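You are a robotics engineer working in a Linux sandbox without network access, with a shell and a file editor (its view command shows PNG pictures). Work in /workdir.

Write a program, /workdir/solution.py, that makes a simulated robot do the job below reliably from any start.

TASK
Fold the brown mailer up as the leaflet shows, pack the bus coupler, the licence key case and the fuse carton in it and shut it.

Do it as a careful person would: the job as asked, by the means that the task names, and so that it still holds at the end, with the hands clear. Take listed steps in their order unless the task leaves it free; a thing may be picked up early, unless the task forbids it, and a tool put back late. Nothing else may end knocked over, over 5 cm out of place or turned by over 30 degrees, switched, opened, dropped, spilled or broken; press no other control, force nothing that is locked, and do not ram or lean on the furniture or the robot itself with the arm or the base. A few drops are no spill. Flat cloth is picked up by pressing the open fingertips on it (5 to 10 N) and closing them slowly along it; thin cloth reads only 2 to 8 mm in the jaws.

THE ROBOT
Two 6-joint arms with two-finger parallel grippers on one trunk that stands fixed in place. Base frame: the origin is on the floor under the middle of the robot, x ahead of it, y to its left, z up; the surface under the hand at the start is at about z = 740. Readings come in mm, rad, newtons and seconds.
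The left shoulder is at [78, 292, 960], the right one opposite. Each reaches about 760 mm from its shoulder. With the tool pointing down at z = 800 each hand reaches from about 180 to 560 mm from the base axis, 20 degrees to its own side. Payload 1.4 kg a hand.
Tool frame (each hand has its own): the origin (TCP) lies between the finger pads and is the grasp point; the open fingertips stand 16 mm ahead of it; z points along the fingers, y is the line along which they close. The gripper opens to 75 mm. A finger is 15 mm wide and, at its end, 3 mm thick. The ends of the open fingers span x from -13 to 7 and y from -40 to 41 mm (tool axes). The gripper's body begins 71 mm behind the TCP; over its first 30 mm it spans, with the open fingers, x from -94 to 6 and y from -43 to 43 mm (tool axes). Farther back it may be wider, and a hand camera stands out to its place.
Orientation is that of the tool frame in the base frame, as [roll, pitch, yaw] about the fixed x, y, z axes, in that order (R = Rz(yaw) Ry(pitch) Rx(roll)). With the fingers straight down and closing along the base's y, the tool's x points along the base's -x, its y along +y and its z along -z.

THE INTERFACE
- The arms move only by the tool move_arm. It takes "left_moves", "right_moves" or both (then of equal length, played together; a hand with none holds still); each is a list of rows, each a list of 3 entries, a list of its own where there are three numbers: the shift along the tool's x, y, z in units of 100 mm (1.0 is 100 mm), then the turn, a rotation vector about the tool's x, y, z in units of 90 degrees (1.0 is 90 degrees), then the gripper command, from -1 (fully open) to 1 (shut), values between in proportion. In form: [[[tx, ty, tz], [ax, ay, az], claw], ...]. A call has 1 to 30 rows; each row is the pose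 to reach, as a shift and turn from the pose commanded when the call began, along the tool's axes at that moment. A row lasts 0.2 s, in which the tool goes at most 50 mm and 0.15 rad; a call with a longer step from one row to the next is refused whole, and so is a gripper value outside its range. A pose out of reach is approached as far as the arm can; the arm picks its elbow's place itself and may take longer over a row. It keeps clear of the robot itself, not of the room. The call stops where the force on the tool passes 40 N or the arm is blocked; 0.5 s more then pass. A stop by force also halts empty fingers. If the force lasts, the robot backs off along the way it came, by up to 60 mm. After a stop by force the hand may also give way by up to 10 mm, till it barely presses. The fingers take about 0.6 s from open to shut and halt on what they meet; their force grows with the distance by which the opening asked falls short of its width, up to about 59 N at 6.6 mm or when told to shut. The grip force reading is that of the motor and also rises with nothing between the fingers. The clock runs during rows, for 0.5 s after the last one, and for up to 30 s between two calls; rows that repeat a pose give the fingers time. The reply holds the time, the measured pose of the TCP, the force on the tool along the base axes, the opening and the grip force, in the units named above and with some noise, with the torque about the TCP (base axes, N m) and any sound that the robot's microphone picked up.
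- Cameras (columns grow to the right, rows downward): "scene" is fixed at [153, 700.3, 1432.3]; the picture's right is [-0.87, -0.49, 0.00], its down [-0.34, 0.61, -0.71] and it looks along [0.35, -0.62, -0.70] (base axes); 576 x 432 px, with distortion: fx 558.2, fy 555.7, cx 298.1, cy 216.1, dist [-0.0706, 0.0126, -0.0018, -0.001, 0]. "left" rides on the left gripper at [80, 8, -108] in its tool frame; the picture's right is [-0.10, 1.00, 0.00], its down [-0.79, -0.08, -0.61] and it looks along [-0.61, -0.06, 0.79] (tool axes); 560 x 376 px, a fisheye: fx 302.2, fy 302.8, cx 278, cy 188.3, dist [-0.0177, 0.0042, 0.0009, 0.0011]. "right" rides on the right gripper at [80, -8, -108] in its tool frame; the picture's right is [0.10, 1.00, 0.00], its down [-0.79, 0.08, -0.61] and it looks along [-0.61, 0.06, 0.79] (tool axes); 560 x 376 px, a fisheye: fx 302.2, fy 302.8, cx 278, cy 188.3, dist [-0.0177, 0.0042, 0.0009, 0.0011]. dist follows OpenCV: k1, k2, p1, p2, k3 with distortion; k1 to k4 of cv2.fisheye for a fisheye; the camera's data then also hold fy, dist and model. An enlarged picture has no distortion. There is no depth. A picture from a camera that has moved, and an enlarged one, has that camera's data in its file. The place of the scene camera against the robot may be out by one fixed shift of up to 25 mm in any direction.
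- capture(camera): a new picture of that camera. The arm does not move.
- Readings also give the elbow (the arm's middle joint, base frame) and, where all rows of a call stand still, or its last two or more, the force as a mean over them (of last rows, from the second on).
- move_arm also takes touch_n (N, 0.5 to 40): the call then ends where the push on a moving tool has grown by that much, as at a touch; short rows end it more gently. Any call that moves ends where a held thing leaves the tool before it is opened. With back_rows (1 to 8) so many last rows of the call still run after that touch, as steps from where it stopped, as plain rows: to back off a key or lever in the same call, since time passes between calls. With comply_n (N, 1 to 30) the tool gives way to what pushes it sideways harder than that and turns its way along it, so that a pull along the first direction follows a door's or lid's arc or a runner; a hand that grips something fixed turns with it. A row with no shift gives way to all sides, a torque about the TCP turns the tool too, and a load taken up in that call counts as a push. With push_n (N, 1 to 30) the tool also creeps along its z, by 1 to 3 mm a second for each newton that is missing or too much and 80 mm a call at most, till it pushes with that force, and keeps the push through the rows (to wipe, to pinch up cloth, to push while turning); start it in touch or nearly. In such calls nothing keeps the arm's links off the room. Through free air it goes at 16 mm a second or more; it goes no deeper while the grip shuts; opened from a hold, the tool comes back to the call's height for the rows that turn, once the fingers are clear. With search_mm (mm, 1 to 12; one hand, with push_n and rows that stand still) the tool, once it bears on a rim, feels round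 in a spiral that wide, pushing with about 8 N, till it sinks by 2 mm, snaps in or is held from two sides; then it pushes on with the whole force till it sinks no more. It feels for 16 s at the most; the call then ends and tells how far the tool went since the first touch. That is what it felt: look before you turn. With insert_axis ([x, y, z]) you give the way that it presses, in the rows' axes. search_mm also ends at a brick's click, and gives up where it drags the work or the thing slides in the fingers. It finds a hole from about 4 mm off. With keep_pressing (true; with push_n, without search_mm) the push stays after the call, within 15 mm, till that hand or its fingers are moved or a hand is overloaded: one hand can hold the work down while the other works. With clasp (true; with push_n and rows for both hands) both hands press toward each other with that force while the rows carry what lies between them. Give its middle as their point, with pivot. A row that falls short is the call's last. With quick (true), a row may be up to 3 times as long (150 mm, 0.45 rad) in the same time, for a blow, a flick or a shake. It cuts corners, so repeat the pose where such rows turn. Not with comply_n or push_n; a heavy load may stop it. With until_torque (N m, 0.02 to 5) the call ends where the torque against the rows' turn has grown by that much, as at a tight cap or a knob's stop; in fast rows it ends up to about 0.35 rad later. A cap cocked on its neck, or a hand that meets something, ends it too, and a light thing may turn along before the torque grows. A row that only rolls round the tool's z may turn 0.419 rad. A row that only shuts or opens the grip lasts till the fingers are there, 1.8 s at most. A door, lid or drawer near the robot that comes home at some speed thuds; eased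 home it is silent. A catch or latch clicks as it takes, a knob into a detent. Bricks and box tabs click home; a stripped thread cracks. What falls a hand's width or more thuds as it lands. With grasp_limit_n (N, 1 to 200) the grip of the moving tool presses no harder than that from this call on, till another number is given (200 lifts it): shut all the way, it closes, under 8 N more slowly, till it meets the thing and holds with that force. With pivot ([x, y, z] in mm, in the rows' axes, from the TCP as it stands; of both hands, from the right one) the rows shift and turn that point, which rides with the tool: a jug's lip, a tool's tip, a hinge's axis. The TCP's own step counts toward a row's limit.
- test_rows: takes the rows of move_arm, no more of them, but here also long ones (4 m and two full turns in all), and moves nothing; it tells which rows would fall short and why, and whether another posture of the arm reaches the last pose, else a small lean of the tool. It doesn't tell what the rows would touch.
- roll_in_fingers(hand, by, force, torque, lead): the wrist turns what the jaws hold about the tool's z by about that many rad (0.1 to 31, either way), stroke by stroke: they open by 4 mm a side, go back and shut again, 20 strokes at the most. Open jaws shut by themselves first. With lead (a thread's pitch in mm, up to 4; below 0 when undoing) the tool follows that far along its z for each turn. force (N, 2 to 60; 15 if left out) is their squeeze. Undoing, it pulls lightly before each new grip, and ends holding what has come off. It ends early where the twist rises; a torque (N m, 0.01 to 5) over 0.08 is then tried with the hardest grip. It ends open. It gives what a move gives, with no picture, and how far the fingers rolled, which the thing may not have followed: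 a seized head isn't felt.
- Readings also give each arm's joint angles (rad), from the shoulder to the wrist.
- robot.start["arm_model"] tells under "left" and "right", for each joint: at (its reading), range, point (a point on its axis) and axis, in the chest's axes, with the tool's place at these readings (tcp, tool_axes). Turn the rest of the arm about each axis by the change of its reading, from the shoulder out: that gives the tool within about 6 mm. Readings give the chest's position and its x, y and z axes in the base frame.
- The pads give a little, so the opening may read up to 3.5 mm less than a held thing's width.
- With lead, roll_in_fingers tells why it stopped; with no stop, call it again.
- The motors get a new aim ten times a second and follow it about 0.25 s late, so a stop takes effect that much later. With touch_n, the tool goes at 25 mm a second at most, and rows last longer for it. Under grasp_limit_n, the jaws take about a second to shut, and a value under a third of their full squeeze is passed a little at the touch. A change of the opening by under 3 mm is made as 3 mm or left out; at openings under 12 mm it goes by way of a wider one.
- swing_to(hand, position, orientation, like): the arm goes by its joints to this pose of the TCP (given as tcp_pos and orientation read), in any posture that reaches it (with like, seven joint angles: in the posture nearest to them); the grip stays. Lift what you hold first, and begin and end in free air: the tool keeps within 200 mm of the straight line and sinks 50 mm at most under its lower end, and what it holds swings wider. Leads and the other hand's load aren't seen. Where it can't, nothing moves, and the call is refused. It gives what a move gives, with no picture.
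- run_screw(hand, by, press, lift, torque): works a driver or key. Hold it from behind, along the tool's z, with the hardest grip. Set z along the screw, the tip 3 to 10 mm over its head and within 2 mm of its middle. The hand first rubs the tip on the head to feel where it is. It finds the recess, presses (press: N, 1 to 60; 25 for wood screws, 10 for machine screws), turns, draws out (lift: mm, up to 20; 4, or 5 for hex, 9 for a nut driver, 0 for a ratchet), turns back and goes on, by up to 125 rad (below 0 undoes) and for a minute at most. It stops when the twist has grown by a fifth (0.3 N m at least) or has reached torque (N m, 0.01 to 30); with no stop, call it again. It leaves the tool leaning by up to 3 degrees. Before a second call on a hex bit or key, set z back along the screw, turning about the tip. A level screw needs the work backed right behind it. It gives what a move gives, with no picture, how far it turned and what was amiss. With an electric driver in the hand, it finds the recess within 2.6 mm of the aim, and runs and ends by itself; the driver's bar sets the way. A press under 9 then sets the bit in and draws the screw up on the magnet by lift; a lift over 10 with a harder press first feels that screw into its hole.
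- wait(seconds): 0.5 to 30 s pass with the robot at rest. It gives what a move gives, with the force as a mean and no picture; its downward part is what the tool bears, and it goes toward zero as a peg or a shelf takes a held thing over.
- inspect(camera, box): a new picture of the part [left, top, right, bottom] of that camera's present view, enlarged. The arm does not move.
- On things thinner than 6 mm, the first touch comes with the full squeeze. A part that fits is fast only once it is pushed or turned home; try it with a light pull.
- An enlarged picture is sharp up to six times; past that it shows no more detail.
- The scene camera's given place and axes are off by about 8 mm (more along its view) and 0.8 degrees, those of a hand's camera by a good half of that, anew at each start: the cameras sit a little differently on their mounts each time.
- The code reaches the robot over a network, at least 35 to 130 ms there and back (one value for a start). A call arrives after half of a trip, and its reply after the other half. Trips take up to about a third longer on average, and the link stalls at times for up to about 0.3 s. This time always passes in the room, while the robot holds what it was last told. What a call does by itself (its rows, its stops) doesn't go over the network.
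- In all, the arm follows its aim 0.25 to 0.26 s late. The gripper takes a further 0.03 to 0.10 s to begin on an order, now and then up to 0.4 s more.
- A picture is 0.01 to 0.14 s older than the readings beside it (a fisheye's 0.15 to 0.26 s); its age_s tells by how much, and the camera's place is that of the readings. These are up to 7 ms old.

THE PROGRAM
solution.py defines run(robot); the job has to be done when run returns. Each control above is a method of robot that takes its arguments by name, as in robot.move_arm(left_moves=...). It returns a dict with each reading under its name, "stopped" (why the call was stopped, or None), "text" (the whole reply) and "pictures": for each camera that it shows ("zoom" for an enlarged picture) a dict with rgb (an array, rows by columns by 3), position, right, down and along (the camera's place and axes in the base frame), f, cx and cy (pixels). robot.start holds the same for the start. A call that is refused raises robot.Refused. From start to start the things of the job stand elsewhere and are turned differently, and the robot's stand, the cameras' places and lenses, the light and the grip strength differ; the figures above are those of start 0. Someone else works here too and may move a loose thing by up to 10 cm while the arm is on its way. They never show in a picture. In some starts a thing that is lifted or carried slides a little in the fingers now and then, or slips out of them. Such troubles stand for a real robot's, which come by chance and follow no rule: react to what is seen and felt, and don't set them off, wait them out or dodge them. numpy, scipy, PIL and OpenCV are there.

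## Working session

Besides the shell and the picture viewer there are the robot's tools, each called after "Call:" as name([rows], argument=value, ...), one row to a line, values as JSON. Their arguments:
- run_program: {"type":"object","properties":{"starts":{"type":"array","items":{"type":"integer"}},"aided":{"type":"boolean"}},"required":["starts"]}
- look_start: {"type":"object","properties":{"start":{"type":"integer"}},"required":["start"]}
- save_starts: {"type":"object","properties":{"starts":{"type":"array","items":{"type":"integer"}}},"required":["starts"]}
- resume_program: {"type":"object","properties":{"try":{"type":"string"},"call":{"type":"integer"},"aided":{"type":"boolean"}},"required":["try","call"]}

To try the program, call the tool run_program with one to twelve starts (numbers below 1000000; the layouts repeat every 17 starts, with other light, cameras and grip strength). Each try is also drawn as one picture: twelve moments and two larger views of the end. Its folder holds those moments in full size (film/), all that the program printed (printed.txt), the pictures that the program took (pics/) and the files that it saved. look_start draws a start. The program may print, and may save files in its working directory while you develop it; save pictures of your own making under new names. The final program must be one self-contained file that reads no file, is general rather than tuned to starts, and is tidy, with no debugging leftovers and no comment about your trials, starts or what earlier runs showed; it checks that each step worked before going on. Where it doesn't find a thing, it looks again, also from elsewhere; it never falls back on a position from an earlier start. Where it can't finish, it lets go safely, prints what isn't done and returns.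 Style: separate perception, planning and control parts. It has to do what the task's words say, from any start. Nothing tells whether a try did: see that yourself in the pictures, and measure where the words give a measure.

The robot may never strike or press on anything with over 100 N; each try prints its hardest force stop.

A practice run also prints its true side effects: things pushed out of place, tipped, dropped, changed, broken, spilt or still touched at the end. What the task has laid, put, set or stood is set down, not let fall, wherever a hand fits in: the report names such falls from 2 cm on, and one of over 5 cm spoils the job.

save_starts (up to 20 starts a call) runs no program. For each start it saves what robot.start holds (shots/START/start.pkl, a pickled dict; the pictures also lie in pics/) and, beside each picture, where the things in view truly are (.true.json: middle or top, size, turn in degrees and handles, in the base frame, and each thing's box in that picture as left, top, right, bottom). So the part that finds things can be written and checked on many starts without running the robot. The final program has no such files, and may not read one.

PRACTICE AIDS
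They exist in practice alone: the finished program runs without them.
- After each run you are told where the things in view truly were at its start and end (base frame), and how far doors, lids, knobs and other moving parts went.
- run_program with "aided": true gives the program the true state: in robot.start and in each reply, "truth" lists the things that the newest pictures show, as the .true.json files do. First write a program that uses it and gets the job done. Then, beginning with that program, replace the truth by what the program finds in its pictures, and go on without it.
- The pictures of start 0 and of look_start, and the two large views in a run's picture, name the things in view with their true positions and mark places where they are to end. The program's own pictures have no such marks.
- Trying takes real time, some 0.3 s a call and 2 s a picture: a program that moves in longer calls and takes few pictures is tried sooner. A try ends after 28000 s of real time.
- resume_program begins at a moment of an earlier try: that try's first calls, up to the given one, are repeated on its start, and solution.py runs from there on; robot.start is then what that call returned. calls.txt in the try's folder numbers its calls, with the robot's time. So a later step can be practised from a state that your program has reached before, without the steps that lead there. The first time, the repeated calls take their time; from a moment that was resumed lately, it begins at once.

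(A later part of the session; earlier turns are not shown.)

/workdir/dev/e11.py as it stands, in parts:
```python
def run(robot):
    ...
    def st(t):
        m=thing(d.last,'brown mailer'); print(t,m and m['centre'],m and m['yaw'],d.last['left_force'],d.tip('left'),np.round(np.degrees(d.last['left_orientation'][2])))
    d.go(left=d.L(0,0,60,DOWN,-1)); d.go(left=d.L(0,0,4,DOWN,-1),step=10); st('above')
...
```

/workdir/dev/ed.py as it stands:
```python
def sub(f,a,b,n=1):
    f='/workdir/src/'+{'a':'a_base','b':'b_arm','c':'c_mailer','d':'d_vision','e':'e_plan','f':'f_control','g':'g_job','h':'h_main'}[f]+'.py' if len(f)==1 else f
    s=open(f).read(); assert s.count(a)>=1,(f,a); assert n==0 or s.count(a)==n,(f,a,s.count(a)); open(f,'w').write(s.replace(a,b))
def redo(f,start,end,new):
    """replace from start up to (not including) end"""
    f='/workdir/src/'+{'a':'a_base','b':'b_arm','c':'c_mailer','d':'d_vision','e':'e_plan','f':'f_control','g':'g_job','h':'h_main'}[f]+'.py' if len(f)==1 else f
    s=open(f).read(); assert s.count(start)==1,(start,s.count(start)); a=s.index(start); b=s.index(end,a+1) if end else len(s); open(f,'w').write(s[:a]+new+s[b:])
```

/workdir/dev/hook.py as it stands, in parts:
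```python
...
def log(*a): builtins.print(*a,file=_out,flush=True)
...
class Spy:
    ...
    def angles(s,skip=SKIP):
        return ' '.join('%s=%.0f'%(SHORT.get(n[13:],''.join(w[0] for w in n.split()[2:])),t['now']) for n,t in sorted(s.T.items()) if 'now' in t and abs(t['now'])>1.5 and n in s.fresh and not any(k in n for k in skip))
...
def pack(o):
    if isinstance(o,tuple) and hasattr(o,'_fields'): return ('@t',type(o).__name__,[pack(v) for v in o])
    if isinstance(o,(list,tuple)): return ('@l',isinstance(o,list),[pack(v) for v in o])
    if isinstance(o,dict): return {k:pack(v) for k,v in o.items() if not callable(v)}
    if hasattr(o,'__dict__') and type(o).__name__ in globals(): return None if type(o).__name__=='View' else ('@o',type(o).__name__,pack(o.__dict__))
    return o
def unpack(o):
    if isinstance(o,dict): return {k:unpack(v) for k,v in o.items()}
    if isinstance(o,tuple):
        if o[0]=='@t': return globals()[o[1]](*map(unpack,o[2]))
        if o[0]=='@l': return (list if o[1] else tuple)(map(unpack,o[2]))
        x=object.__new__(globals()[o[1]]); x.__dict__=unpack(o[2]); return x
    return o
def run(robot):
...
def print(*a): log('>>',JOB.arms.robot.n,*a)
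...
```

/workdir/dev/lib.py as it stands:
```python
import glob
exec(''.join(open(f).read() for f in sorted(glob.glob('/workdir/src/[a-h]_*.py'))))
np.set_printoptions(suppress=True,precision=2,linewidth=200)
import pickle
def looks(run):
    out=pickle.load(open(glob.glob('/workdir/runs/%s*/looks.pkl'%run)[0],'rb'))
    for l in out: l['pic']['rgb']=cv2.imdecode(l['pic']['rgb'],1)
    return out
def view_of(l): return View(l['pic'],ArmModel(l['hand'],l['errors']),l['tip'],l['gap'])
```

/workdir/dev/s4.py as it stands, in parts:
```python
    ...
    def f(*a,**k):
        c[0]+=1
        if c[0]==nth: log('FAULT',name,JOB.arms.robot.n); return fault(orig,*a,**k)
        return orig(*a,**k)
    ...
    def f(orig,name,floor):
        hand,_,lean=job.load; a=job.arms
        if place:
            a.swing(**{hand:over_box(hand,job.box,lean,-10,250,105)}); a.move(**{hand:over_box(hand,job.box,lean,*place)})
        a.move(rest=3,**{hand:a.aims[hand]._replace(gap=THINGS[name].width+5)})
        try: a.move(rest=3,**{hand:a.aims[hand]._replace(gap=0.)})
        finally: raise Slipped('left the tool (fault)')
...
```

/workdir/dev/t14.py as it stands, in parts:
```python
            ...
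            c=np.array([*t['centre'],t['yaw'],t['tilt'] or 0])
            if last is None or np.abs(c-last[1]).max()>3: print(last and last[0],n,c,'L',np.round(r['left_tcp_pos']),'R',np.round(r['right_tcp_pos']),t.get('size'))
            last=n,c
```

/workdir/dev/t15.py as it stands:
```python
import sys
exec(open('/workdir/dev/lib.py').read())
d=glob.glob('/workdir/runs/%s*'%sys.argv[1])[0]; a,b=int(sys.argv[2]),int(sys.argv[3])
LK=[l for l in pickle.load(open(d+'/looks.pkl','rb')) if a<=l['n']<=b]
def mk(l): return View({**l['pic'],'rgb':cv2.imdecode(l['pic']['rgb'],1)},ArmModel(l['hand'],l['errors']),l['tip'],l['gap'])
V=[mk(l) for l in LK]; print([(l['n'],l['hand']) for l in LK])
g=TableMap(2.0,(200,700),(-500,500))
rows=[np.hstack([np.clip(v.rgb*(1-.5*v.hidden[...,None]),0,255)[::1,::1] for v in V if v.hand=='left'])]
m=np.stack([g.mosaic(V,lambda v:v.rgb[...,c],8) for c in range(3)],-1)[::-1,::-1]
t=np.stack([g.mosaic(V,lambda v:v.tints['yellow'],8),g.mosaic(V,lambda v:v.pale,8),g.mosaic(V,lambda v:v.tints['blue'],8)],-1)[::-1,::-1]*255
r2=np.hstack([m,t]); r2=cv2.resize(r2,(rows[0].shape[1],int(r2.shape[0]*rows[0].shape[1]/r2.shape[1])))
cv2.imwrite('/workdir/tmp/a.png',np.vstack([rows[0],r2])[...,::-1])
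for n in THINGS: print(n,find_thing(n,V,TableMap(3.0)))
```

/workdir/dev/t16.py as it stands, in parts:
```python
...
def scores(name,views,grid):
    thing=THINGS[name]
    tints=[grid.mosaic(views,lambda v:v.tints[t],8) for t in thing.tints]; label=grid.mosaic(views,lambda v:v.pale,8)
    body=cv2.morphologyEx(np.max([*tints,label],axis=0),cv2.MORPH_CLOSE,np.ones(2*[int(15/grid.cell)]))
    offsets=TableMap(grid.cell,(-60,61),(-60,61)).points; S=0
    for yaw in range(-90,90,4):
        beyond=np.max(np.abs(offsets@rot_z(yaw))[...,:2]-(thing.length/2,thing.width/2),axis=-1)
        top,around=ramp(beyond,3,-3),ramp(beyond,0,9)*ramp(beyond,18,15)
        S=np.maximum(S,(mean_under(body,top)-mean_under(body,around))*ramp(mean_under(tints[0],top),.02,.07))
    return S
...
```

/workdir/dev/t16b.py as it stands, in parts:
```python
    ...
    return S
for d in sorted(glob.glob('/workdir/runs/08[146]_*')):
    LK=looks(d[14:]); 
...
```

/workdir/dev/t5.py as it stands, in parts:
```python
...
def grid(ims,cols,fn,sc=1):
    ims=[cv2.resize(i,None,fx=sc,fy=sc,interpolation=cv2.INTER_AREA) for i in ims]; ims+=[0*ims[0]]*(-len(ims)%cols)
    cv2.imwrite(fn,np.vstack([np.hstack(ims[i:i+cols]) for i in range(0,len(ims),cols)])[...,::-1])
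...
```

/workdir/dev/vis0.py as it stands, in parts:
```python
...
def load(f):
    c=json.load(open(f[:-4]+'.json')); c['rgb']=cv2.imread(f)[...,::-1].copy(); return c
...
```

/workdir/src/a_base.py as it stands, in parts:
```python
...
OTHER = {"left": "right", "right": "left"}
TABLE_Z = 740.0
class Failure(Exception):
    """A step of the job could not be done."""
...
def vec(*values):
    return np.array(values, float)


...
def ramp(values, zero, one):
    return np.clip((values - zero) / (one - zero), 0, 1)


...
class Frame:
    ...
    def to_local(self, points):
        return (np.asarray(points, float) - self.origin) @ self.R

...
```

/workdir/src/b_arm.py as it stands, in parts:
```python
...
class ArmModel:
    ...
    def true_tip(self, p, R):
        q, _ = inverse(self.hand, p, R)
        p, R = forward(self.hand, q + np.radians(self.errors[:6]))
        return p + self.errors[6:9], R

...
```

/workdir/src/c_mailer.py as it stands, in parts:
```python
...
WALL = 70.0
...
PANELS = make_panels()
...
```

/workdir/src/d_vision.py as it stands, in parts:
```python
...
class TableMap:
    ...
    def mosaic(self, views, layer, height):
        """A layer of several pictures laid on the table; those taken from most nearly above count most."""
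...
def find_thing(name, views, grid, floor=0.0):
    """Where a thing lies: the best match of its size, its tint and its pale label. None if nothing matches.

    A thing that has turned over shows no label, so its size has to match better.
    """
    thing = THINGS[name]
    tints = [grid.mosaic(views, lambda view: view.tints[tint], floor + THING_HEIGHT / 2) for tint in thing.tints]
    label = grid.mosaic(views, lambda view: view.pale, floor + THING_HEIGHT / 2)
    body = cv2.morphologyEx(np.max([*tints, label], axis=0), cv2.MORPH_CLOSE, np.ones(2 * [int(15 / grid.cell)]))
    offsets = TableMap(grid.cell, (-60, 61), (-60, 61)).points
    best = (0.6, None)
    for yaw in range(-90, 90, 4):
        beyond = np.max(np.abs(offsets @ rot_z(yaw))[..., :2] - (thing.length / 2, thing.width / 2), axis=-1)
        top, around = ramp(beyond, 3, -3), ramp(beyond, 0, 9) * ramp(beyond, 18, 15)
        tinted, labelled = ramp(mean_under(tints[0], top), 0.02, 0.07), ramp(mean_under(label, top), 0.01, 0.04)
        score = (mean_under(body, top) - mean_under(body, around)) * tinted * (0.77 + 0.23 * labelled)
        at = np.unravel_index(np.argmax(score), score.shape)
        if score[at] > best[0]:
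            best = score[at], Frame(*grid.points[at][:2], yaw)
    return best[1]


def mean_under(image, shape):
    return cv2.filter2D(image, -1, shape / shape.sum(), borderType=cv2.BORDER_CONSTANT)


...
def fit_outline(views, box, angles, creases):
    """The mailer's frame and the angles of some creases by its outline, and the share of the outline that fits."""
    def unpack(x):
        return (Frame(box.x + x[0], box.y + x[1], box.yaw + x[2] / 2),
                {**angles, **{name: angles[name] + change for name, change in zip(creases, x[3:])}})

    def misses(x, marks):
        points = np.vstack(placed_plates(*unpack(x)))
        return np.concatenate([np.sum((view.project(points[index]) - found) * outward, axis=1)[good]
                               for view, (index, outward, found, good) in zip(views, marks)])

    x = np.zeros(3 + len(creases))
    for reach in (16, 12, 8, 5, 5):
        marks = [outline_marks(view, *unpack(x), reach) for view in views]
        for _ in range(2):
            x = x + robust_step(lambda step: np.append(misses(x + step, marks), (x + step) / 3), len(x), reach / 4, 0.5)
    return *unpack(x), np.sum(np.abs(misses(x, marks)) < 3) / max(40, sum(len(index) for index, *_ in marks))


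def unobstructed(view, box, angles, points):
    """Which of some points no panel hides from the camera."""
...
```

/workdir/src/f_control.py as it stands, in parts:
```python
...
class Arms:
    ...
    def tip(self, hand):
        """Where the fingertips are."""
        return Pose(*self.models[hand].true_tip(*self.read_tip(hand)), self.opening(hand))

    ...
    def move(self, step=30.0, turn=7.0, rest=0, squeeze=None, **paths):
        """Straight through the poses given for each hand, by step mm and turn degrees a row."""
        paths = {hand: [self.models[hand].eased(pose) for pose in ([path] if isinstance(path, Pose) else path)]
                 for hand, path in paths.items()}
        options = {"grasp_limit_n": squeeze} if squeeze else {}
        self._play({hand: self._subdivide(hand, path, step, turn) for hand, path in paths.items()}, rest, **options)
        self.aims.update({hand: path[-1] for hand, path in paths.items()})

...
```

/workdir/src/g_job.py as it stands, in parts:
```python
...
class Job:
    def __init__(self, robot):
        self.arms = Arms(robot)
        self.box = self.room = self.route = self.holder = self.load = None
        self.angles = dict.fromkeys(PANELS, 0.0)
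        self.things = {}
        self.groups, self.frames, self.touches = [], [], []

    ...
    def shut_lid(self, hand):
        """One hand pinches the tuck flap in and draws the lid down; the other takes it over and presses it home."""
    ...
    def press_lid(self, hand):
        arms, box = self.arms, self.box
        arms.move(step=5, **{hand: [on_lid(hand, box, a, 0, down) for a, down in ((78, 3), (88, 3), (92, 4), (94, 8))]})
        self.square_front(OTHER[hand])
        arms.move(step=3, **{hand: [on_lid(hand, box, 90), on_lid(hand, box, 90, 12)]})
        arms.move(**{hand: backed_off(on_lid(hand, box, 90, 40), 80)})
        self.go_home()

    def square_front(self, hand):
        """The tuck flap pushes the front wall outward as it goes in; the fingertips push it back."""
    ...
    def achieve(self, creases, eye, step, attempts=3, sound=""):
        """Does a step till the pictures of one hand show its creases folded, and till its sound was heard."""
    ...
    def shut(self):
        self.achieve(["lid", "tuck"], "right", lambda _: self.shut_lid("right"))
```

```bash
cd /workdir/dev; cp -r ../src ../bak/src_086; python3 - <<'E'
from ed import *
sub('d','''    A thing that has turned over shows no label, so its size has to match better.
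''','''    A thing that has turned over shows no label, so its size has to match better; grey alone counts only on bare table.
''',1)
sub('d','''    body = cv2.morphologyEx(np.max([*tints, label]''','''    table = grid.mosaic(views, lambda view: view.table, floor)
    body = cv2.morphologyEx(np.max([*tints, label]''',1)
sub('d','''        tinted, labelled = ramp(mean_under(tints[0], top), 0.02, 0.07), ramp(mean_under(label, top), 0.01, 0.04)
        score = (mean_under(body, top) - mean_under(body, around)) * tinted * (0.77 + 0.23 * labelled)
''','''        distinct = np.maximum(ramp(mean_under(tints[0], top), 0.02, 0.07), ramp(mean_under(table, around), 0.6, 0.75))
        labelled = ramp(mean_under(label, top), 0.01, 0.04)
        score = (mean_under(body, top) - mean_under(body, around)) * distinct * (0.77 + 0.23 * labelled)
''',1)
E
python3 t15.py 086_start57 347 357 2>/dev/null
sed -e 's/ramp(mean_under(tints\[0\],top),.02,.07)/np.maximum(ramp(mean_under(tints[0],top),.02,.07),ramp(mean_under(table,around),.6,.75))/' -e 's/; S=0/; S=0; table=grid.mosaic(views,lambda v:v.table,0)/' -e "s/08\[14\]_/08[16]_/" t16.py > t16b.py; timeout 540 python3 t16b.py 2>&1 | tail -40
```

```text
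[(349, 'left'), (350, 'right'), (352, 'left'), (353, 'right'), (355, 'left'), (356, 'right')]
bus coupler (390.0, -188.0, -90.0 deg)
licence key case (615.0, -227.0, 34.0 deg)
fuse carton (525.0, 358.0, 30.0 deg)
081_start17  0.91 / 0.34 [510 -83]  0.94 / 0.64 [ 507 -125]  0.91 / 0.69 [ 195 -461]
081_start18  0.93 / 0.32 [ 330 -230]  0.93 / 0.66 [ 366 -221]  0.95 / 0.72 [ 366 -221]
081_start19  0.94 / 0.34 [ 294 -122]  0.95 / 0.60 [ 285 -155]  0.95 / 0.68 [ 285 -158]
081_start20  0.92 / 0.46 [ 558 -131]  0.92 / 0.70 [711 550]  0.92 / 0.65 [ 534 -143]
081_start21  0.95 / 0.36 [ 345 -281]  0.91 / 0.67 [ 384 -275]  0.92 / 0.74 [ 384 -275]
081_start22  0.94 / 0.33 [ 384 -218]  0.93 / 0.62 [ 354 -191]  0.90 / 0.68 [ 360 -194]
081_start23  0.94 / 0.51 [ 390 -236]  0.93 / 0.65 [ 363 -239]  0.95 / 0.68 [ 366 -239]
081_start26  0.93 / 0.33 [ 327 -155]  0.94 / 0.65 [ 354 -176]  0.88 / 0.71 [ 354 -176]
081_start27  0.92 / 0.44 [ 516 -176]  0.94 / 0.61 [ 546 -182]  0.91 / 0.67 [ 546 -182]
081_start31  0.95 / 0.35 [ 318 -329]  0.95 / 0.66 [702 487]  0.88 / 0.68 [ 336 -368]
081_start32  0.89 / 0.37 [ 651 -143]  0.88 / 0.66 [ 612 -158]  0.94 / 0.69 [ 615 -158]
081_start33  0.96 / 0.38 [ 282 -341]  0.95 / 0.71 [648 535]  0.86 / 0.69 [ 279 -302]
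086_start51  0.90 / 0.34 [516 -86]  0.95 / 0.64 [ 507 -125]  0.94 / 0.71 [ 192 -461]
086_start52  0.94 / 0.32 [ 330 -230]  0.92 / 0.62 [ 366 -221]  0.94 / 0.69 [ 366 -221]
086_start53  0.90 / 0.34 [ 264 -197]  0.94 / 0.61 [ 285 -155]  0.95 / 0.69 [ 285 -155]
086_start54  0.92 / 0.43 [ 558 -134]  0.92 / 0.71 [711 550]  0.91 / 0.68 [ 525 -146]
086_start55  0.93 / 0.35 [ 345 -281]  0.92 / 0.66 [ 384 -275]  0.92 / 0.73 [ 384 -275]
086_start56  0.93 / 0.34 [ 387 -215]  0.93 / 0.65 [ 357 -191]  0.91 / 0.59 [ 303 -458]
086_start57  0.94 / 0.49 [ 390 -236]  0.93 / 0.64 [ 360 -242]  0.94 / 0.70 [ 360 -242]
086_start60  0.94 / 0.39 [ 324 -161]  0.94 / 0.66 [ 357 -179]  0.88 / 0.72 [ 357 -179]
086_start61  0.94 / 0.46 [ 516 -176]  0.94 / 0.60 [ 543 -182]  0.91 / 0.66 [ 546 -182]
086_start65  0.95 / 0.37 [ 318 -329]  0.95 / 0.67 [705 487]  0.86 / 0.69 [ 333 -362]
086_start66  0.88 / 0.38 [ 651 -143]  0.86 / 0.62 [ 612 -158]  0.94 / 0.67 [ 405 -512]
086_start67  0.92 / 0.36 [ 282 -341]  0.95 / 0.70 [648 538]  0.86 / 0.69 [ 279 -302]
```

```bash
cd /workdir/dev; python3 - <<'E'
from ed import *
sub('d','''        distinct = np.maximum(ramp(mean_under(tints[0], top), 0.02, 0.07), ramp(mean_under(table, around), 0.6, 0.75))
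''','''        distinct = np.maximum(ramp(mean_under(tints[0], top), 0.02, 0.07),
                              ramp(mean_under(tints[-1], top) * mean_under(table, around), 0.4, 0.55))
''',1)
E
python3 t15.py 086_start57 347 357 2>/dev/null
sed -e 's/ramp(mean_under(tints\[0\],top),.02,.07)/np.maximum(ramp(mean_under(tints[0],top),.02,.07),ramp(mean_under(tints[-1],top)*mean_under(table,around),.4,.55))/' -e 's/; S=0/; S=0; table=grid.mosaic(views,lambda v:v.table,0)/' -e "s/08\[14\]_/08[16]_/" t16.py > t16b.py; timeout 540 python3 t16b.py 2>&1 | tail -40
```

```text
[(349, 'left'), (350, 'right'), (352, 'left'), (353, 'right'), (355, 'left'), (356, 'right')]
bus coupler (390.0, -188.0, -90.0 deg)
licence key case (615.0, -227.0, 34.0 deg)
fuse carton (525.0, 358.0, 30.0 deg)
081_start17  0.91 / 0.40 [666 379]  0.94 / 0.49 [ 294 -470]  0.91 / 0.69 [ 195 -461]
081_start18  0.93 / 0.55 [732 160]  0.93 / 0.46 [ 345 -476]  0.95 / 0.61 [ 246 -464]
081_start19  0.94 / 0.33 [ 294 -122]  0.95 / 0.43 [ 417 -542]  0.95 / 0.61 [ 297 -515]
081_start20  0.92 / 0.46 [ 558 -131]  0.92 / 0.70 [711 550]  0.92 / 0.64 [ 303 -560]
081_start21  0.95 / 0.63 [816 259]  0.91 / 0.42 [ 573 -248]  0.92 / 0.61 [ 345 -521]
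081_start22  0.94 / 0.54 [780 190]  0.93 / 0.44 [ 414 -491]  0.90 / 0.59 [ 300 -461]
081_start23  0.94 / 0.63 [726 292]  0.93 / 0.44 [609 -95]  0.95 / 0.63 [ 255 -518]
081_start26  0.93 / 0.42 [711 178]  0.94 / 0.39 [ 507 -158]  0.88 / 0.61 [ 294 -455]
081_start27  0.92 / 0.53 [819 277]  0.94 / 0.46 [ 393 -473]  0.91 / 0.58 [ 291 -461]
081_start31  0.95 / 0.43 [780 157]  0.95 / 0.66 [702 487]  0.88 / 0.40 [ 438 -557]
081_start32  0.89 / 0.37 [ 651 -143]  0.88 / 0.45 [ 510 -527]  0.94 / 0.67 [ 411 -515]
081_start33  0.96 / 0.49 [666 166]  0.95 / 0.71 [648 535]  0.86 / 0.67 [ 240 -566]
086_start51  0.90 / 0.36 [669 382]  0.95 / 0.50 [ 294 -473]  0.94 / 0.71 [ 192 -461]
086_start52  0.94 / 0.56 [729 163]  0.92 / 0.46 [ 360 -491]  0.94 / 0.62 [ 240 -464]
086_start53  0.90 / 0.34 [ 264 -197]  0.94 / 0.47 [ 402 -530]  0.95 / 0.61 [ 297 -515]
086_start54  0.92 / 0.43 [ 558 -134]  0.92 / 0.71 [711 550]  0.91 / 0.64 [ 300 -566]
086_start55  0.93 / 0.60 [831 277]  0.92 / 0.51 [ 450 -527]  0.92 / 0.60 [ 351 -515]
086_start56  0.93 / 0.38 [783 190]  0.93 / 0.35 [ 408 -362]  0.91 / 0.59 [ 303 -458]
086_start57  0.94 / 0.58 [726 292]  0.93 / 0.49 [ 378 -545]  0.94 / 0.62 [ 252 -518]
086_start60  0.94 / 0.48 [711 178]  0.94 / 0.44 [ 408 -485]  0.88 / 0.60 [ 297 -458]
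086_start61  0.94 / 0.55 [819 277]  0.94 / 0.46 [ 393 -473]  0.91 / 0.59 [ 285 -464]
086_start65  0.95 / 0.47 [783 154]  0.95 / 0.67 [705 487]  0.86 / 0.36 [ 435 -545]
086_start66  0.88 / 0.38 [ 651 -143]  0.86 / 0.47 [ 510 -404]  0.94 / 0.67 [ 405 -512]
086_start67  0.92 / 0.42 [681 181]  0.95 / 0.70 [648 538]  0.86 / 0.67 [ 240 -566]
```

View /workdir/runs/086_start60/film.png

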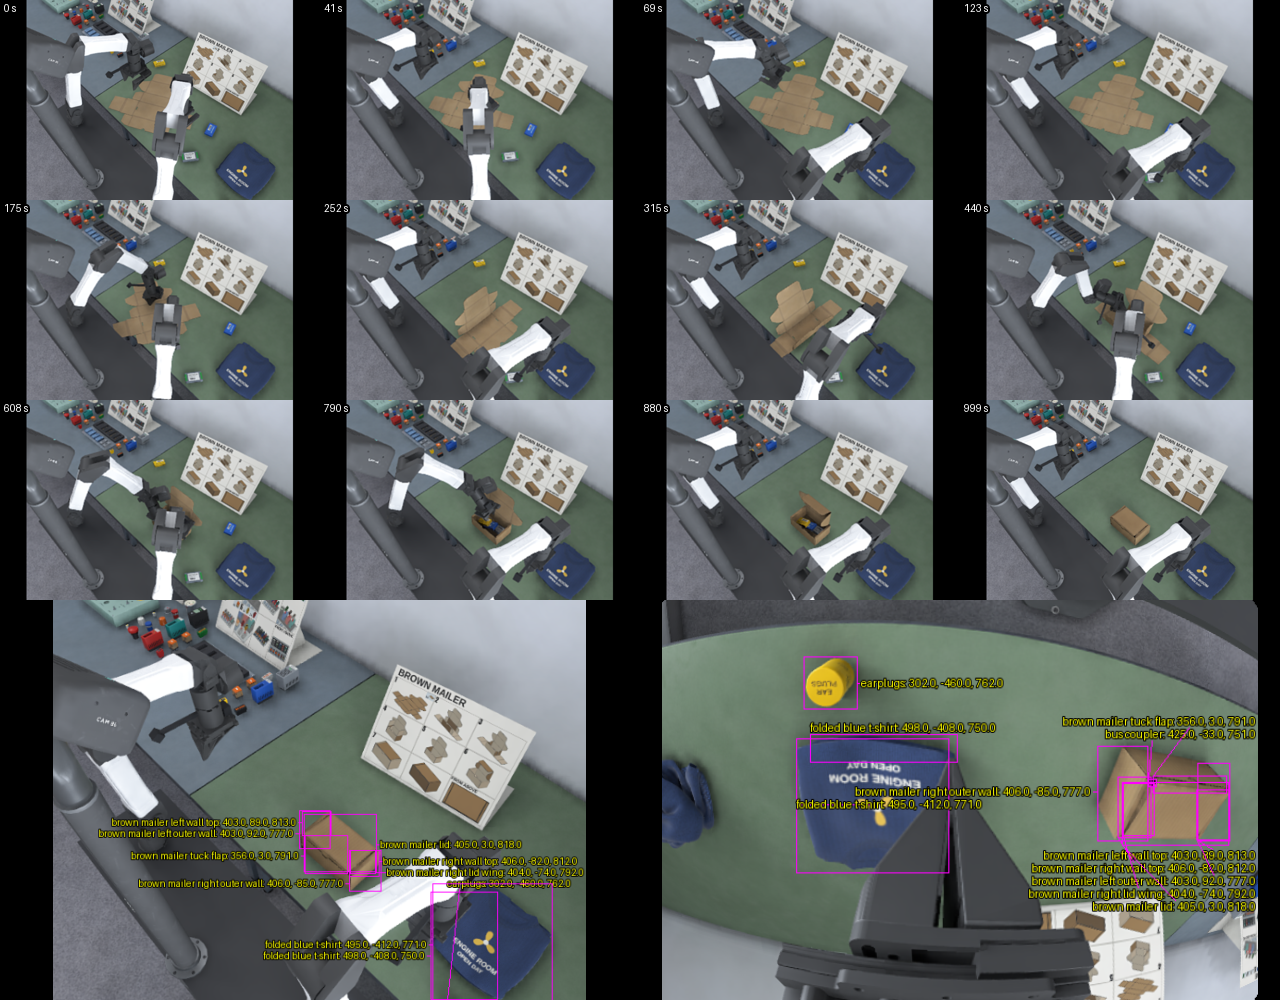

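```bash
cd /workdir/dev; cat hook.py | head -90; cat lg.py
```

```text
# ---------------- dev harness
import pickle,base64,builtins,traceback
np.set_printoptions(suppress=True,precision=1,linewidth=220)
_out=open('out.txt','w')
def log(*a): builtins.print(*a,file=_out,flush=True)
SHORT={'front wall':'F','back wall':'B','lid':'L','tuck flap':'T'}
SKIP=[]
class Spy:
    def __init__(s,robot,n=0): s.r=robot; s.n=n; s.start=robot.start; s.T={}; s.scene=None; s.take(robot.start); s.L=[]
    def take(s,r):
        for t in r.get('truth',[]): s.T[t['name']]=t
        s.fresh={t['name'] for t in r.get('truth',[])}
    def __getattr__(s,k):
        f=getattr(s.r,k)
        if not callable(f) or k=='Refused': return f
        def g(**a):
            r=f(**a); s.n+=1; s.take(r); s.reply=r
            if k=='move_arm': s.L.append((s.n,{k:v for k,v in r.items() if k!='pictures'}))
            return r
        return g
    def angles(s,skip=SKIP):
        return ' '.join('%s=%.0f'%(SHORT.get(n[13:],''.join(w[0] for w in n.split()[2:])),t['now']) for n,t in sorted(s.T.items()) if 'now' in t and abs(t['now'])>1.5 and n in s.fresh and not any(k in n for k in skip))
    def frame(s):
        t=s.T['brown mailer']; return Frame(t['centre'][0],t['centre'][1],t['yaw']+90)
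    def zoom(s,p,half):
        if s.scene is None: s.scene=s.capture(camera='scene')['pictures']['scene']
        c=s.scene; d=np.asarray(p)-c['position']; z=d@c['along']; x,y=d@c['right']/z,d@c['down']/z
        k=1+c['dist'][0]*(x*x+y*y); u,v=c['cx']+c['f']*x*k,c['cy']+c['fy']*y*k; w=half*c['f']/z
        H,W=c['rgb'].shape[:2]; u=np.clip(u,w,W-w); v=np.clip(v,w*.75,H-w*.75)
        s.inspect(camera='scene',box=[int(u-w),int(v-w*.75),int(u+w),int(v+w*.75)])
VERBOSE=[False]; ZOOM=[None]; GAUGE=[None]; HZ=[None]
_play=Arms._play
WANT={}
def AIM(self,h,rows): return WANT[h].p
_move,_swing=Arms.move,Arms.swing
def spy_move(self,*a,**k):
    WANT.update({h:(k[h] if isinstance(k[h],Pose) else k[h][-1]) for h in HANDS if h in k}); return _move(self,*a,**k)
def spy_swing(self,*a,**k):
    WANT.update({h:k[h] for h in HANDS if h in k}); return _swing(self,*a,**k)
Arms.move,Arms.swing=spy_move,spy_swing
def spy_play(self,rows,rest,**o):
    try: _play(self,rows,rest,**o)
    finally:
        r=self.robot
        if r.L: r.L[-1][1]['cmd']={h:inverse(h,*self.sent[h])[0] for h in HANDS}
        if VERBOSE[0] and JOB.box:
            f=JOB.box; m=r.T.get('brown mailer')
            s=' '.join('%s %s d%s F%s'%(h[0],np.round(f.to_local(self.tip(h).p)).astype(int),np.round(f.R.T@(self.tip(h).p-AIM(self,h,rows))).astype(int),np.round(f.R.T@self.push(h),1))+(' g%.0f/%.0f'%(rows[h][-1].gap,self.opening(h)) if self.opening(h)>1 else '') for h in rows)
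            snd=[l for l in self.reply['text'].split('\n') if any(w in l for w in ('sound','click','hear','thud','stopped','short'))]
            log(r.n,s,'|',r.angles(),'|',m and '%s %.0f'%(np.round(f.to_local(m['centre'])).astype(int),wrap(m['yaw']+90-f.yaw))+(' tilt %s'%m['tilt'] if m['tilt'] else ''),*snd)
        if ZOOM[0] and JOB.box and min(self.tip(h).p[2] for h in rows)<TABLE_Z+ZOOM[0][2]: r.zoom(JOB.box.to_world(ZOOM[0][0]),ZOOM[0][1])
        if HZ[0]:
            h,w=HZ[0]; r.inspect(camera=h,box=[max(0,278-w),max(0,164-int(w*.75)),min(560,278+w),min(376,164+int(w*.75))]) if w else r.capture(camera=h)
Arms._play=spy_play
_look=Arms.look
LOOKS=[]; TAG=['']
def spy_look(self,hand):
    r=self.robot; v=_look(self,hand)
    LOOKS.append(dict(tag=TAG[0],n=r.n,hand=hand,pic={**r.reply['pictures'][hand],'rgb':cv2.imencode('.png',r.reply['pictures'][hand]['rgb'])[1]},tip=self.read_tip(hand),errors=self.models[hand].errors,gap=self.opening(hand),
        other=tuple(self.tip(OTHER[hand])),T={k:dict(t) for k,t in r.T.items()},fresh=set(r.fresh),gauge=GAUGE[0],box=JOB.box and (JOB.box.x,JOB.box.y,JOB.box.yaw)))
    return v
Arms.look=spy_look
def true_box():
    """truth in the calibrated gauge"""
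    t=JOB.arms.robot.frame(); g=GAUGE[0]
    return Frame(t.x+g[0],t.y+g[1],t.yaw+g[2])
def set_gauge():
    t=JOB.arms.robot.frame(); b=JOB.box; GAUGE[0]=(b.x-t.x,b.y-t.y,wrap(b.yaw-t.yaw)); log('gauge',np.array(GAUGE[0]))
def checkpoint(name):
    a=JOB.arms; r=a.robot; a.robot=None; rep=a.reply; a.reply={k:v for k,v in rep.items() if k not in('pictures','truth')}; a.heard=''
    pickle.dump((r.n,pack(JOB),GAUGE[0],r.T),open('cp_%s.pkl'%name,'wb')); a.robot=r; a.reply=rep
    log('==',name,r.n,'t=%.0f'%rep['time'])
def pack(o):
    if isinstance(o,tuple) and hasattr(o,'_fields'): return ('@t',type(o).__name__,[pack(v) for v in o])
    if isinstance(o,(list,tuple)): return ('@l',isinstance(o,list),[pack(v) for v in o])
    if isinstance(o,dict): return {k:pack(v) for k,v in o.items() if not callable(v)}
    if hasattr(o,'__dict__') and type(o).__name__ in globals(): return None if type(o).__name__=='View' else ('@o',type(o).__name__,pack(o.__dict__))
    return o
def unpack(o):
    if isinstance(o,dict): return {k:unpack(v) for k,v in o.items()}
    if isinstance(o,tuple):
        if o[0]=='@t': return globals()[o[1]](*map(unpack,o[2]))
        if o[0]=='@l': return (list if o[1] else tuple)(map(unpack,o[2]))
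        x=object.__new__(globals()[o[1]]); x.__dict__=unpack(o[2]); return x
    return o
def run(robot):
    global JOB
    spy=Spy(robot); JOB=Job(spy)
    if STATE:
"""lg.py RUN_startS from to [checkpoint for gauge]: tips in the true box frame and crease angles per move"""
import sys
exec(open('/workdir/dev/lib.py').read())
_h=open('/workdir/dev/hook.py').read(); exec(_h[_h.index('def pack('):_h.index('def run(')])
np.set_printoptions(precision=0)
d=glob.glob('/workdir/runs/%s*'%sys.argv[1])[0]; a,b=int(sys.argv[2]),int(sys.argv[3]); only=sys.argv[4].split(',') if len(sys.argv)>4 else None
cps=sorted(glob.glob(d+'/cp_*.pkl'))
if cps: n,j,G,T=pickle.load(open(cps[0],'rb')); models=unpack(j).arms.models
else:
    import re,base64
    n,j,G,T=pickle.loads(base64.b64decode(re.search(r"STATE='([^']*)'",open(d+'/solution.py').read()).group(1))); models=unpack(j).arms.models
SHORT={'front wall':'F','back wall':'B','lid':'L','tuck flap':'T'}
f=None; f0=None; prev={}
for n,r in pickle.load(open(d+'/log.pkl','rb')):
    T={t['name']:t for t in r.get('truth',[])}
    if 'brown mailer' in T: t=T['brown mailer']; f=Frame(t['centre'][0]+G[0],t['centre'][1]+G[1],t['yaw']+90+G[2]); tilt=t['tilt']
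    if not a<=n<=b or 'cmd' not in r: continue
    f0=f0 or f; s=''
    for h in HANDS:
        R=Rotation.from_euler('xyz',r[h+'_orientation']).as_matrix(); p=vec(*r[h+'_tcp_pos'])+16*R[:,2]
        tip=models[h].true_tip(p,R)[0]; q=inverse(h,p,R)[0]; F=np.linalg.lstsq(give(h,q),r['cmd'][h]-q,rcond=None)[0]
        if np.linalg.norm(f0.to_local(tip)[:2])<300: s+=' %s%s F%s g%.0f'%(h[0],f0.to_local(tip).astype(int),np.round(f0.R.T@F).astype(int),r[h+'_gripper_width'])
    ang=' '.join('%s=%.0f'%(k,t['now']) for k,t in sorted((SHORT.get(n_[13:],''.join(w[0] for w in n_.split()[2:])),t) for n_,t in T.items() if 'now' in t) if (abs(t['now'])>1.5 and not only) or (only and k in only))
    snd=[w for w in ('click','thud','stopped') if w in r['text']]
    print(n,s.replace('[ ','[').replace('  ',' ').replace('  ',' '),'|',ang,'|',f0.to_local(f.origin)[:2].astype(int),'%.0f'%wrap(f.yaw-f0.yaw),'tilt %s'%tilt if tilt else '',*snd)
```

```bash
cd /workdir/dev; cat > t18.py <<'E'
import sys
exec(open('/workdir/dev/lib.py').read())
_h=open('/workdir/dev/hook.py').read(); exec(_h[_h.index('def pack('):_h.index('def run(')])
np.set_printoptions(precision=1)
for d in sorted(glob.glob('/workdir/runs/08[146]_*')):
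    if not glob.glob(d+'/cp_shut.pkl'): continue
    n,j,G,T=pickle.load(open(d+'/cp_shut.pkl','rb')); job=unpack(j); m=job.arms.models; f=job.box
    zs=[]; lid=None
    for k,r in pickle.load(open(d+'/log.pkl','rb')):
        if k<n-22: continue
        R=Rotation.from_euler('xyz',r['left_orientation']).as_matrix(); p=vec(*r['left_tcp_pos'])+16*R[:,2]
        t=f.to_local(m['left'].true_tip(p,R)[0])
        if t[2]<95: zs.append(round(t[2],1))
    print(d[-11:],'lid true %.1f seen %.0f'%(T['brown mailer lid']['now'],job.angles['lid']),zs)
E
python3 t18.py
```

```text
081_start17 lid true 91.6 seen 85 [np.float64(68.0), np.float64(68.1), np.float64(68.2), np.float64(68.1), np.float64(68.1), np.float64(68.1), np.float64(85.2)]
081_start18 lid true 91.6 seen 87 [np.float64(68.6), np.float64(68.6), np.float64(68.6), np.float64(68.7), np.float64(68.7), np.float64(68.7), np.float64(84.9)]
081_start19 lid true 91.6 seen 85 [np.float64(68.2), np.float64(68.3), np.float64(68.3), np.float64(68.4), np.float64(68.4), np.float64(68.4), np.float64(85.8)]
081_start20 lid true 91.6 seen 86 [np.float64(68.4), np.float64(68.3), np.float64(68.4), np.float64(68.6), np.float64(68.6), np.float64(68.6), np.float64(85.2)]
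081_start21 lid true 91.6 seen 83 [np.float64(68.7), np.float64(68.9), np.float64(69.0), np.float64(69.1), np.float64(69.1), np.float64(69.1), np.float64(85.3)]
081_start22 lid true 91.6 seen 85 [np.float64(69.2), np.float64(69.3), np.float64(69.3), np.float64(69.5), np.float64(69.5), np.float64(69.5), np.float64(85.7)]
081_start23 lid true 91.6 seen 84 [np.float64(68.7), np.float64(68.9), np.float64(68.9), np.float64(68.9), np.float64(68.9), np.float64(68.9), np.float64(85.0)]
081_start26 lid true 91.6 seen 85 [np.float64(68.7), np.float64(68.6), np.float64(68.6), np.float64(68.8), np.float64(68.8), np.float64(68.9), np.float64(85.7)]
081_start27 lid true 91.6 seen 85 [np.float64(69.4), np.float64(69.3), np.float64(69.3), np.float64(69.2), np.float64(69.2), np.float64(69.2), np.float64(85.8)]
081_start32 lid true 91.7 seen 85 [np.float64(68.5), np.float64(68.6), np.float64(68.6), np.float64(68.5), np.float64(68.6), np.float64(68.6), np.float64(85.4)]
081_start33 lid true 91.6 seen 85 [np.float64(67.4), np.float64(67.5), np.float64(67.5), np.float64(67.8), np.float64(67.8), np.float64(67.8), np.float64(84.9)]
084_start35 lid true 91.6 seen 85 [np.float64(68.8), np.float64(68.8), np.float64(68.8), np.float64(69.0), np.float64(69.0), np.float64(69.0), np.float64(85.7)]
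084_start37 lid true 91.6 seen 86 [np.float64(69.1), np.float64(69.3), np.float64(69.3), np.float64(69.3), np.float64(69.3), np.float64(69.3), np.float64(87.1)]
084_start38 lid true 91.6 seen 84 [np.float64(68.4), np.float64(68.5), np.float64(68.5), np.float64(68.5), np.float64(68.5), np.float64(68.5), np.float64(84.9)]
084_start40 lid true 91.6 seen 91 [np.float64(69.0), np.float64(69.1), np.float64(69.1), np.float64(69.1), np.float64(69.0), np.float64(69.1), np.float64(85.8)]
084_start43 lid true 91.6 seen 85 [np.float64(69.4), np.float64(69.3), np.float64(69.3), np.float64(69.0), np.float64(69.0), np.float64(69.0), np.float64(85.9)]
084_start44 lid true 91.6 seen 85 [np.float64(69.2), np.float64(69.3), np.float64(69.4), np.float64(69.8), np.float64(69.7), np.float64(69.8), np.float64(85.9)]
084_start50 lid true 91.6 seen 86 [np.float64(94.9), np.float64(68.4), np.float64(68.5), np.float64(68.6), np.float64(68.5), np.float64(68.5), np.float64(68.5), np.float64(85.2)]
086_start51 lid true 91.6 seen 86 [np.float64(68.4), np.float64(68.3), np.float64(68.4), np.float64(68.8), np.float64(68.8), np.float64(68.8), np.float64(86.7)]
086_start52 lid true 91.6 seen 87 [np.float64(68.6), np.float64(68.6), np.float64(68.6), np.float64(68.6), np.float64(68.6), np.float64(68.6), np.float64(85.3)]
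086_start53 lid true 91.6 seen 86 [np.float64(68.8), np.float64(68.9), np.float64(68.9), np.float64(68.8), np.float64(68.8), np.float64(68.8), np.float64(86.6)]
086_start54 lid true 91.6 seen 85 [np.float64(69.0), np.float64(69.0), np.float64(69.0), np.float64(69.1), np.float64(69.2), np.float64(69.2), np.float64(84.7)]
086_start55 lid true 91.6 seen 84 [np.float64(68.6), np.float64(68.5), np.float64(68.5), np.float64(68.5), np.float64(68.5), np.float64(68.5), np.float64(86.3)]
086_start56 lid true 91.6 seen 85 [np.float64(69.5), np.float64(69.5), np.float64(69.5), np.float64(69.5), np.float64(69.6), np.float64(69.6), np.float64(84.5)]
086_start60 lid true 82.9 seen 83 [np.float64(81.5), np.float64(81.4), np.float64(81.0), np.float64(80.1), np.float64(79.6), np.float64(79.7), np.float64(86.8)]
086_start61 lid true 91.6 seen 85 [np.float64(69.7), np.float64(69.6), np.float64(69.6), np.float64(69.8), np.float64(69.7), np.float64(69.7), np.float64(86.1)]
086_start65 lid true 91.6 seen 89 [np.float64(67.6), np.float64(67.6), np.float64(67.7), np.float64(67.8), np.float64(67.8), np.float64(67.8), np.float64(84.2)]
086_start66 lid true 91.6 seen 85 [np.float64(68.5), np.float64(68.7), np.float64(68.7), np.float64(68.6), np.float64(68.6), np.float64(68.6), np.float64(85.9)]
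086_start67 lid true 91.6 seen 86 [np.float64(67.5), np.float64(67.6), np.float64(67.6), np.float64(67.9), np.float64(67.9), np.float64(68.0), np.float64(83.4)]
```

```bash
cd /workdir/dev; python3 - <<'E'
from ed import *
sub('g','''        self.angles = dict.fromkeys(PANELS, 0.0)
''','''        self.angles, self.lid_height = dict.fromkeys(PANELS, 0.0), np.inf
''',1)
sub('g','''        self.square_front(OTHER[hand])
        arms.move(step=3''','''        self.square_front(OTHER[hand])
        self.lid_height = arms.tip(hand).p[2] - TABLE_Z
        arms.move(step=3''',1)
sub('g','''        self.achieve(["lid", "tuck"], "right", lambda _: self.shut_lid("right"))
''','''        for _ in range(2):
            self.achieve(["lid", "tuck"], "right", lambda _: self.shut_lid("right"))
            if self.lid_height < WALL + 4:
                return
        raise Failure("the lid does not go all the way down")
''',1)
E
cd ../src; awk 'length>120{print FILENAME":"FNR": "$0}' *.py; cd ..; cat src/[a-h]_*.py > tmp/all.py; python3 - <<'E'
import re,ast
s=open('/workdir/tmp/all.py').read(); t=ast.parse(s)
names=set()
for n in ast.walk(t):
    if isinstance(n,(ast.FunctionDef,ast.ClassDef)): names.add(n.name)
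    if isinstance(n,ast.Assign):
        for x in n.targets:
            for y in ast.walk(x):
                if isinstance(y,ast.Name) and y.id.isupper(): names.add(y.id)
                if isinstance(y,ast.Attribute): names.add(y.attr)
for n in sorted(names):
    if len(re.findall(r'\b'+n+r'\b',s))<2: print('unused',n)
# unused args
for n in ast.walk(t):
    if isinstance(n,ast.FunctionDef):
        used={y.id for y in ast.walk(n) if isinstance(y,ast.Name) and isinstance(y.ctx,ast.Load)}
        for a in n.args.args:
            if a.arg not in used and a.arg!='self': print('arg',n.name,a.arg)
        for y in ast.walk(n):
            if isinstance(y,ast.Name) and isinstance(y.ctx,ast.Store) and y.id not in used and y.id!='_': print('local',n.name,y.id)
E
python3 -m pyflakes tmp/all.py; python3 -m pycodestyle --version
```

```text
b_arm.py:109:         turns = (from_rotvec(np.radians(angle) * axis) for angle in range(0, 17, 4) for axis in (*np.eye(3), *-np.eye(3)))
e_plan.py:68:     return Frame(*(start.origin + share * (end.origin - start.origin))[:2], start.yaw + share * wrap(end.yaw - start.yaw))
e_plan.py:83:                     + [frame.to_world(np.minimum(rim, (BASE_X, np.inf, CARD))) for frame in way(route.sideways, route.ahead)])
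e_plan.py:118:     return WORLD.pose(place.x, place.y, up, tool_axes(*-lean, -SIDE[hand] * 75), 0.0, down * (TABLE_FRICTION * pull - (0, 0, 1)))
e_plan.py:324:     return box.pose(x, s * 20, z, rot_y(lean) @ tool_axes(0, s * 25, -s * 90), gap, (0, 0, -np.interp(tuck, (60, 105), (0, 3))))
e_plan.py:332:     steps = [(min(start + lid, 62), *rest) for lid, *rest in pinching] + [s for s in drawing if s[0] > min(start + 12, 62)]
g_job.py:49:                 if self.frames[0].near(self.frames[1], 8, 3) and all_agree(self.groups[0], self.arms.models, self.frames[0]):
g_job.py:140:         return parking_places(self.room, nearer_hand(place), place, np.vstack([self.mailer_points(), *others]), keep_clear)
g_job.py:180:         arms.move(step=15, **{hand: [raised(pose, 10), pressing(pose, 4)] for hand, pose in drag_poses(start, CARD).items()})
g_job.py:229:         arms.move(step=6, **{hand: [beside(12, table), beside(2, table, flap.preload), beside(2, table, flap.preload, -6)]})
g_job.py:278:         """A flat front wall is too short to be dragged up: tipping the blank back by its lid lets the fingertips under it."""
g_job.py:332:             self.arms.move(**{hand: [front_grip(hand, box, 10, along, 115, 45), front_grip(hand, box, 20, along + 100, 160, 45)]})
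unused __repr__
unused run
python3.13: No module named pyflakes
python3.13: No module named pycodestyle
```

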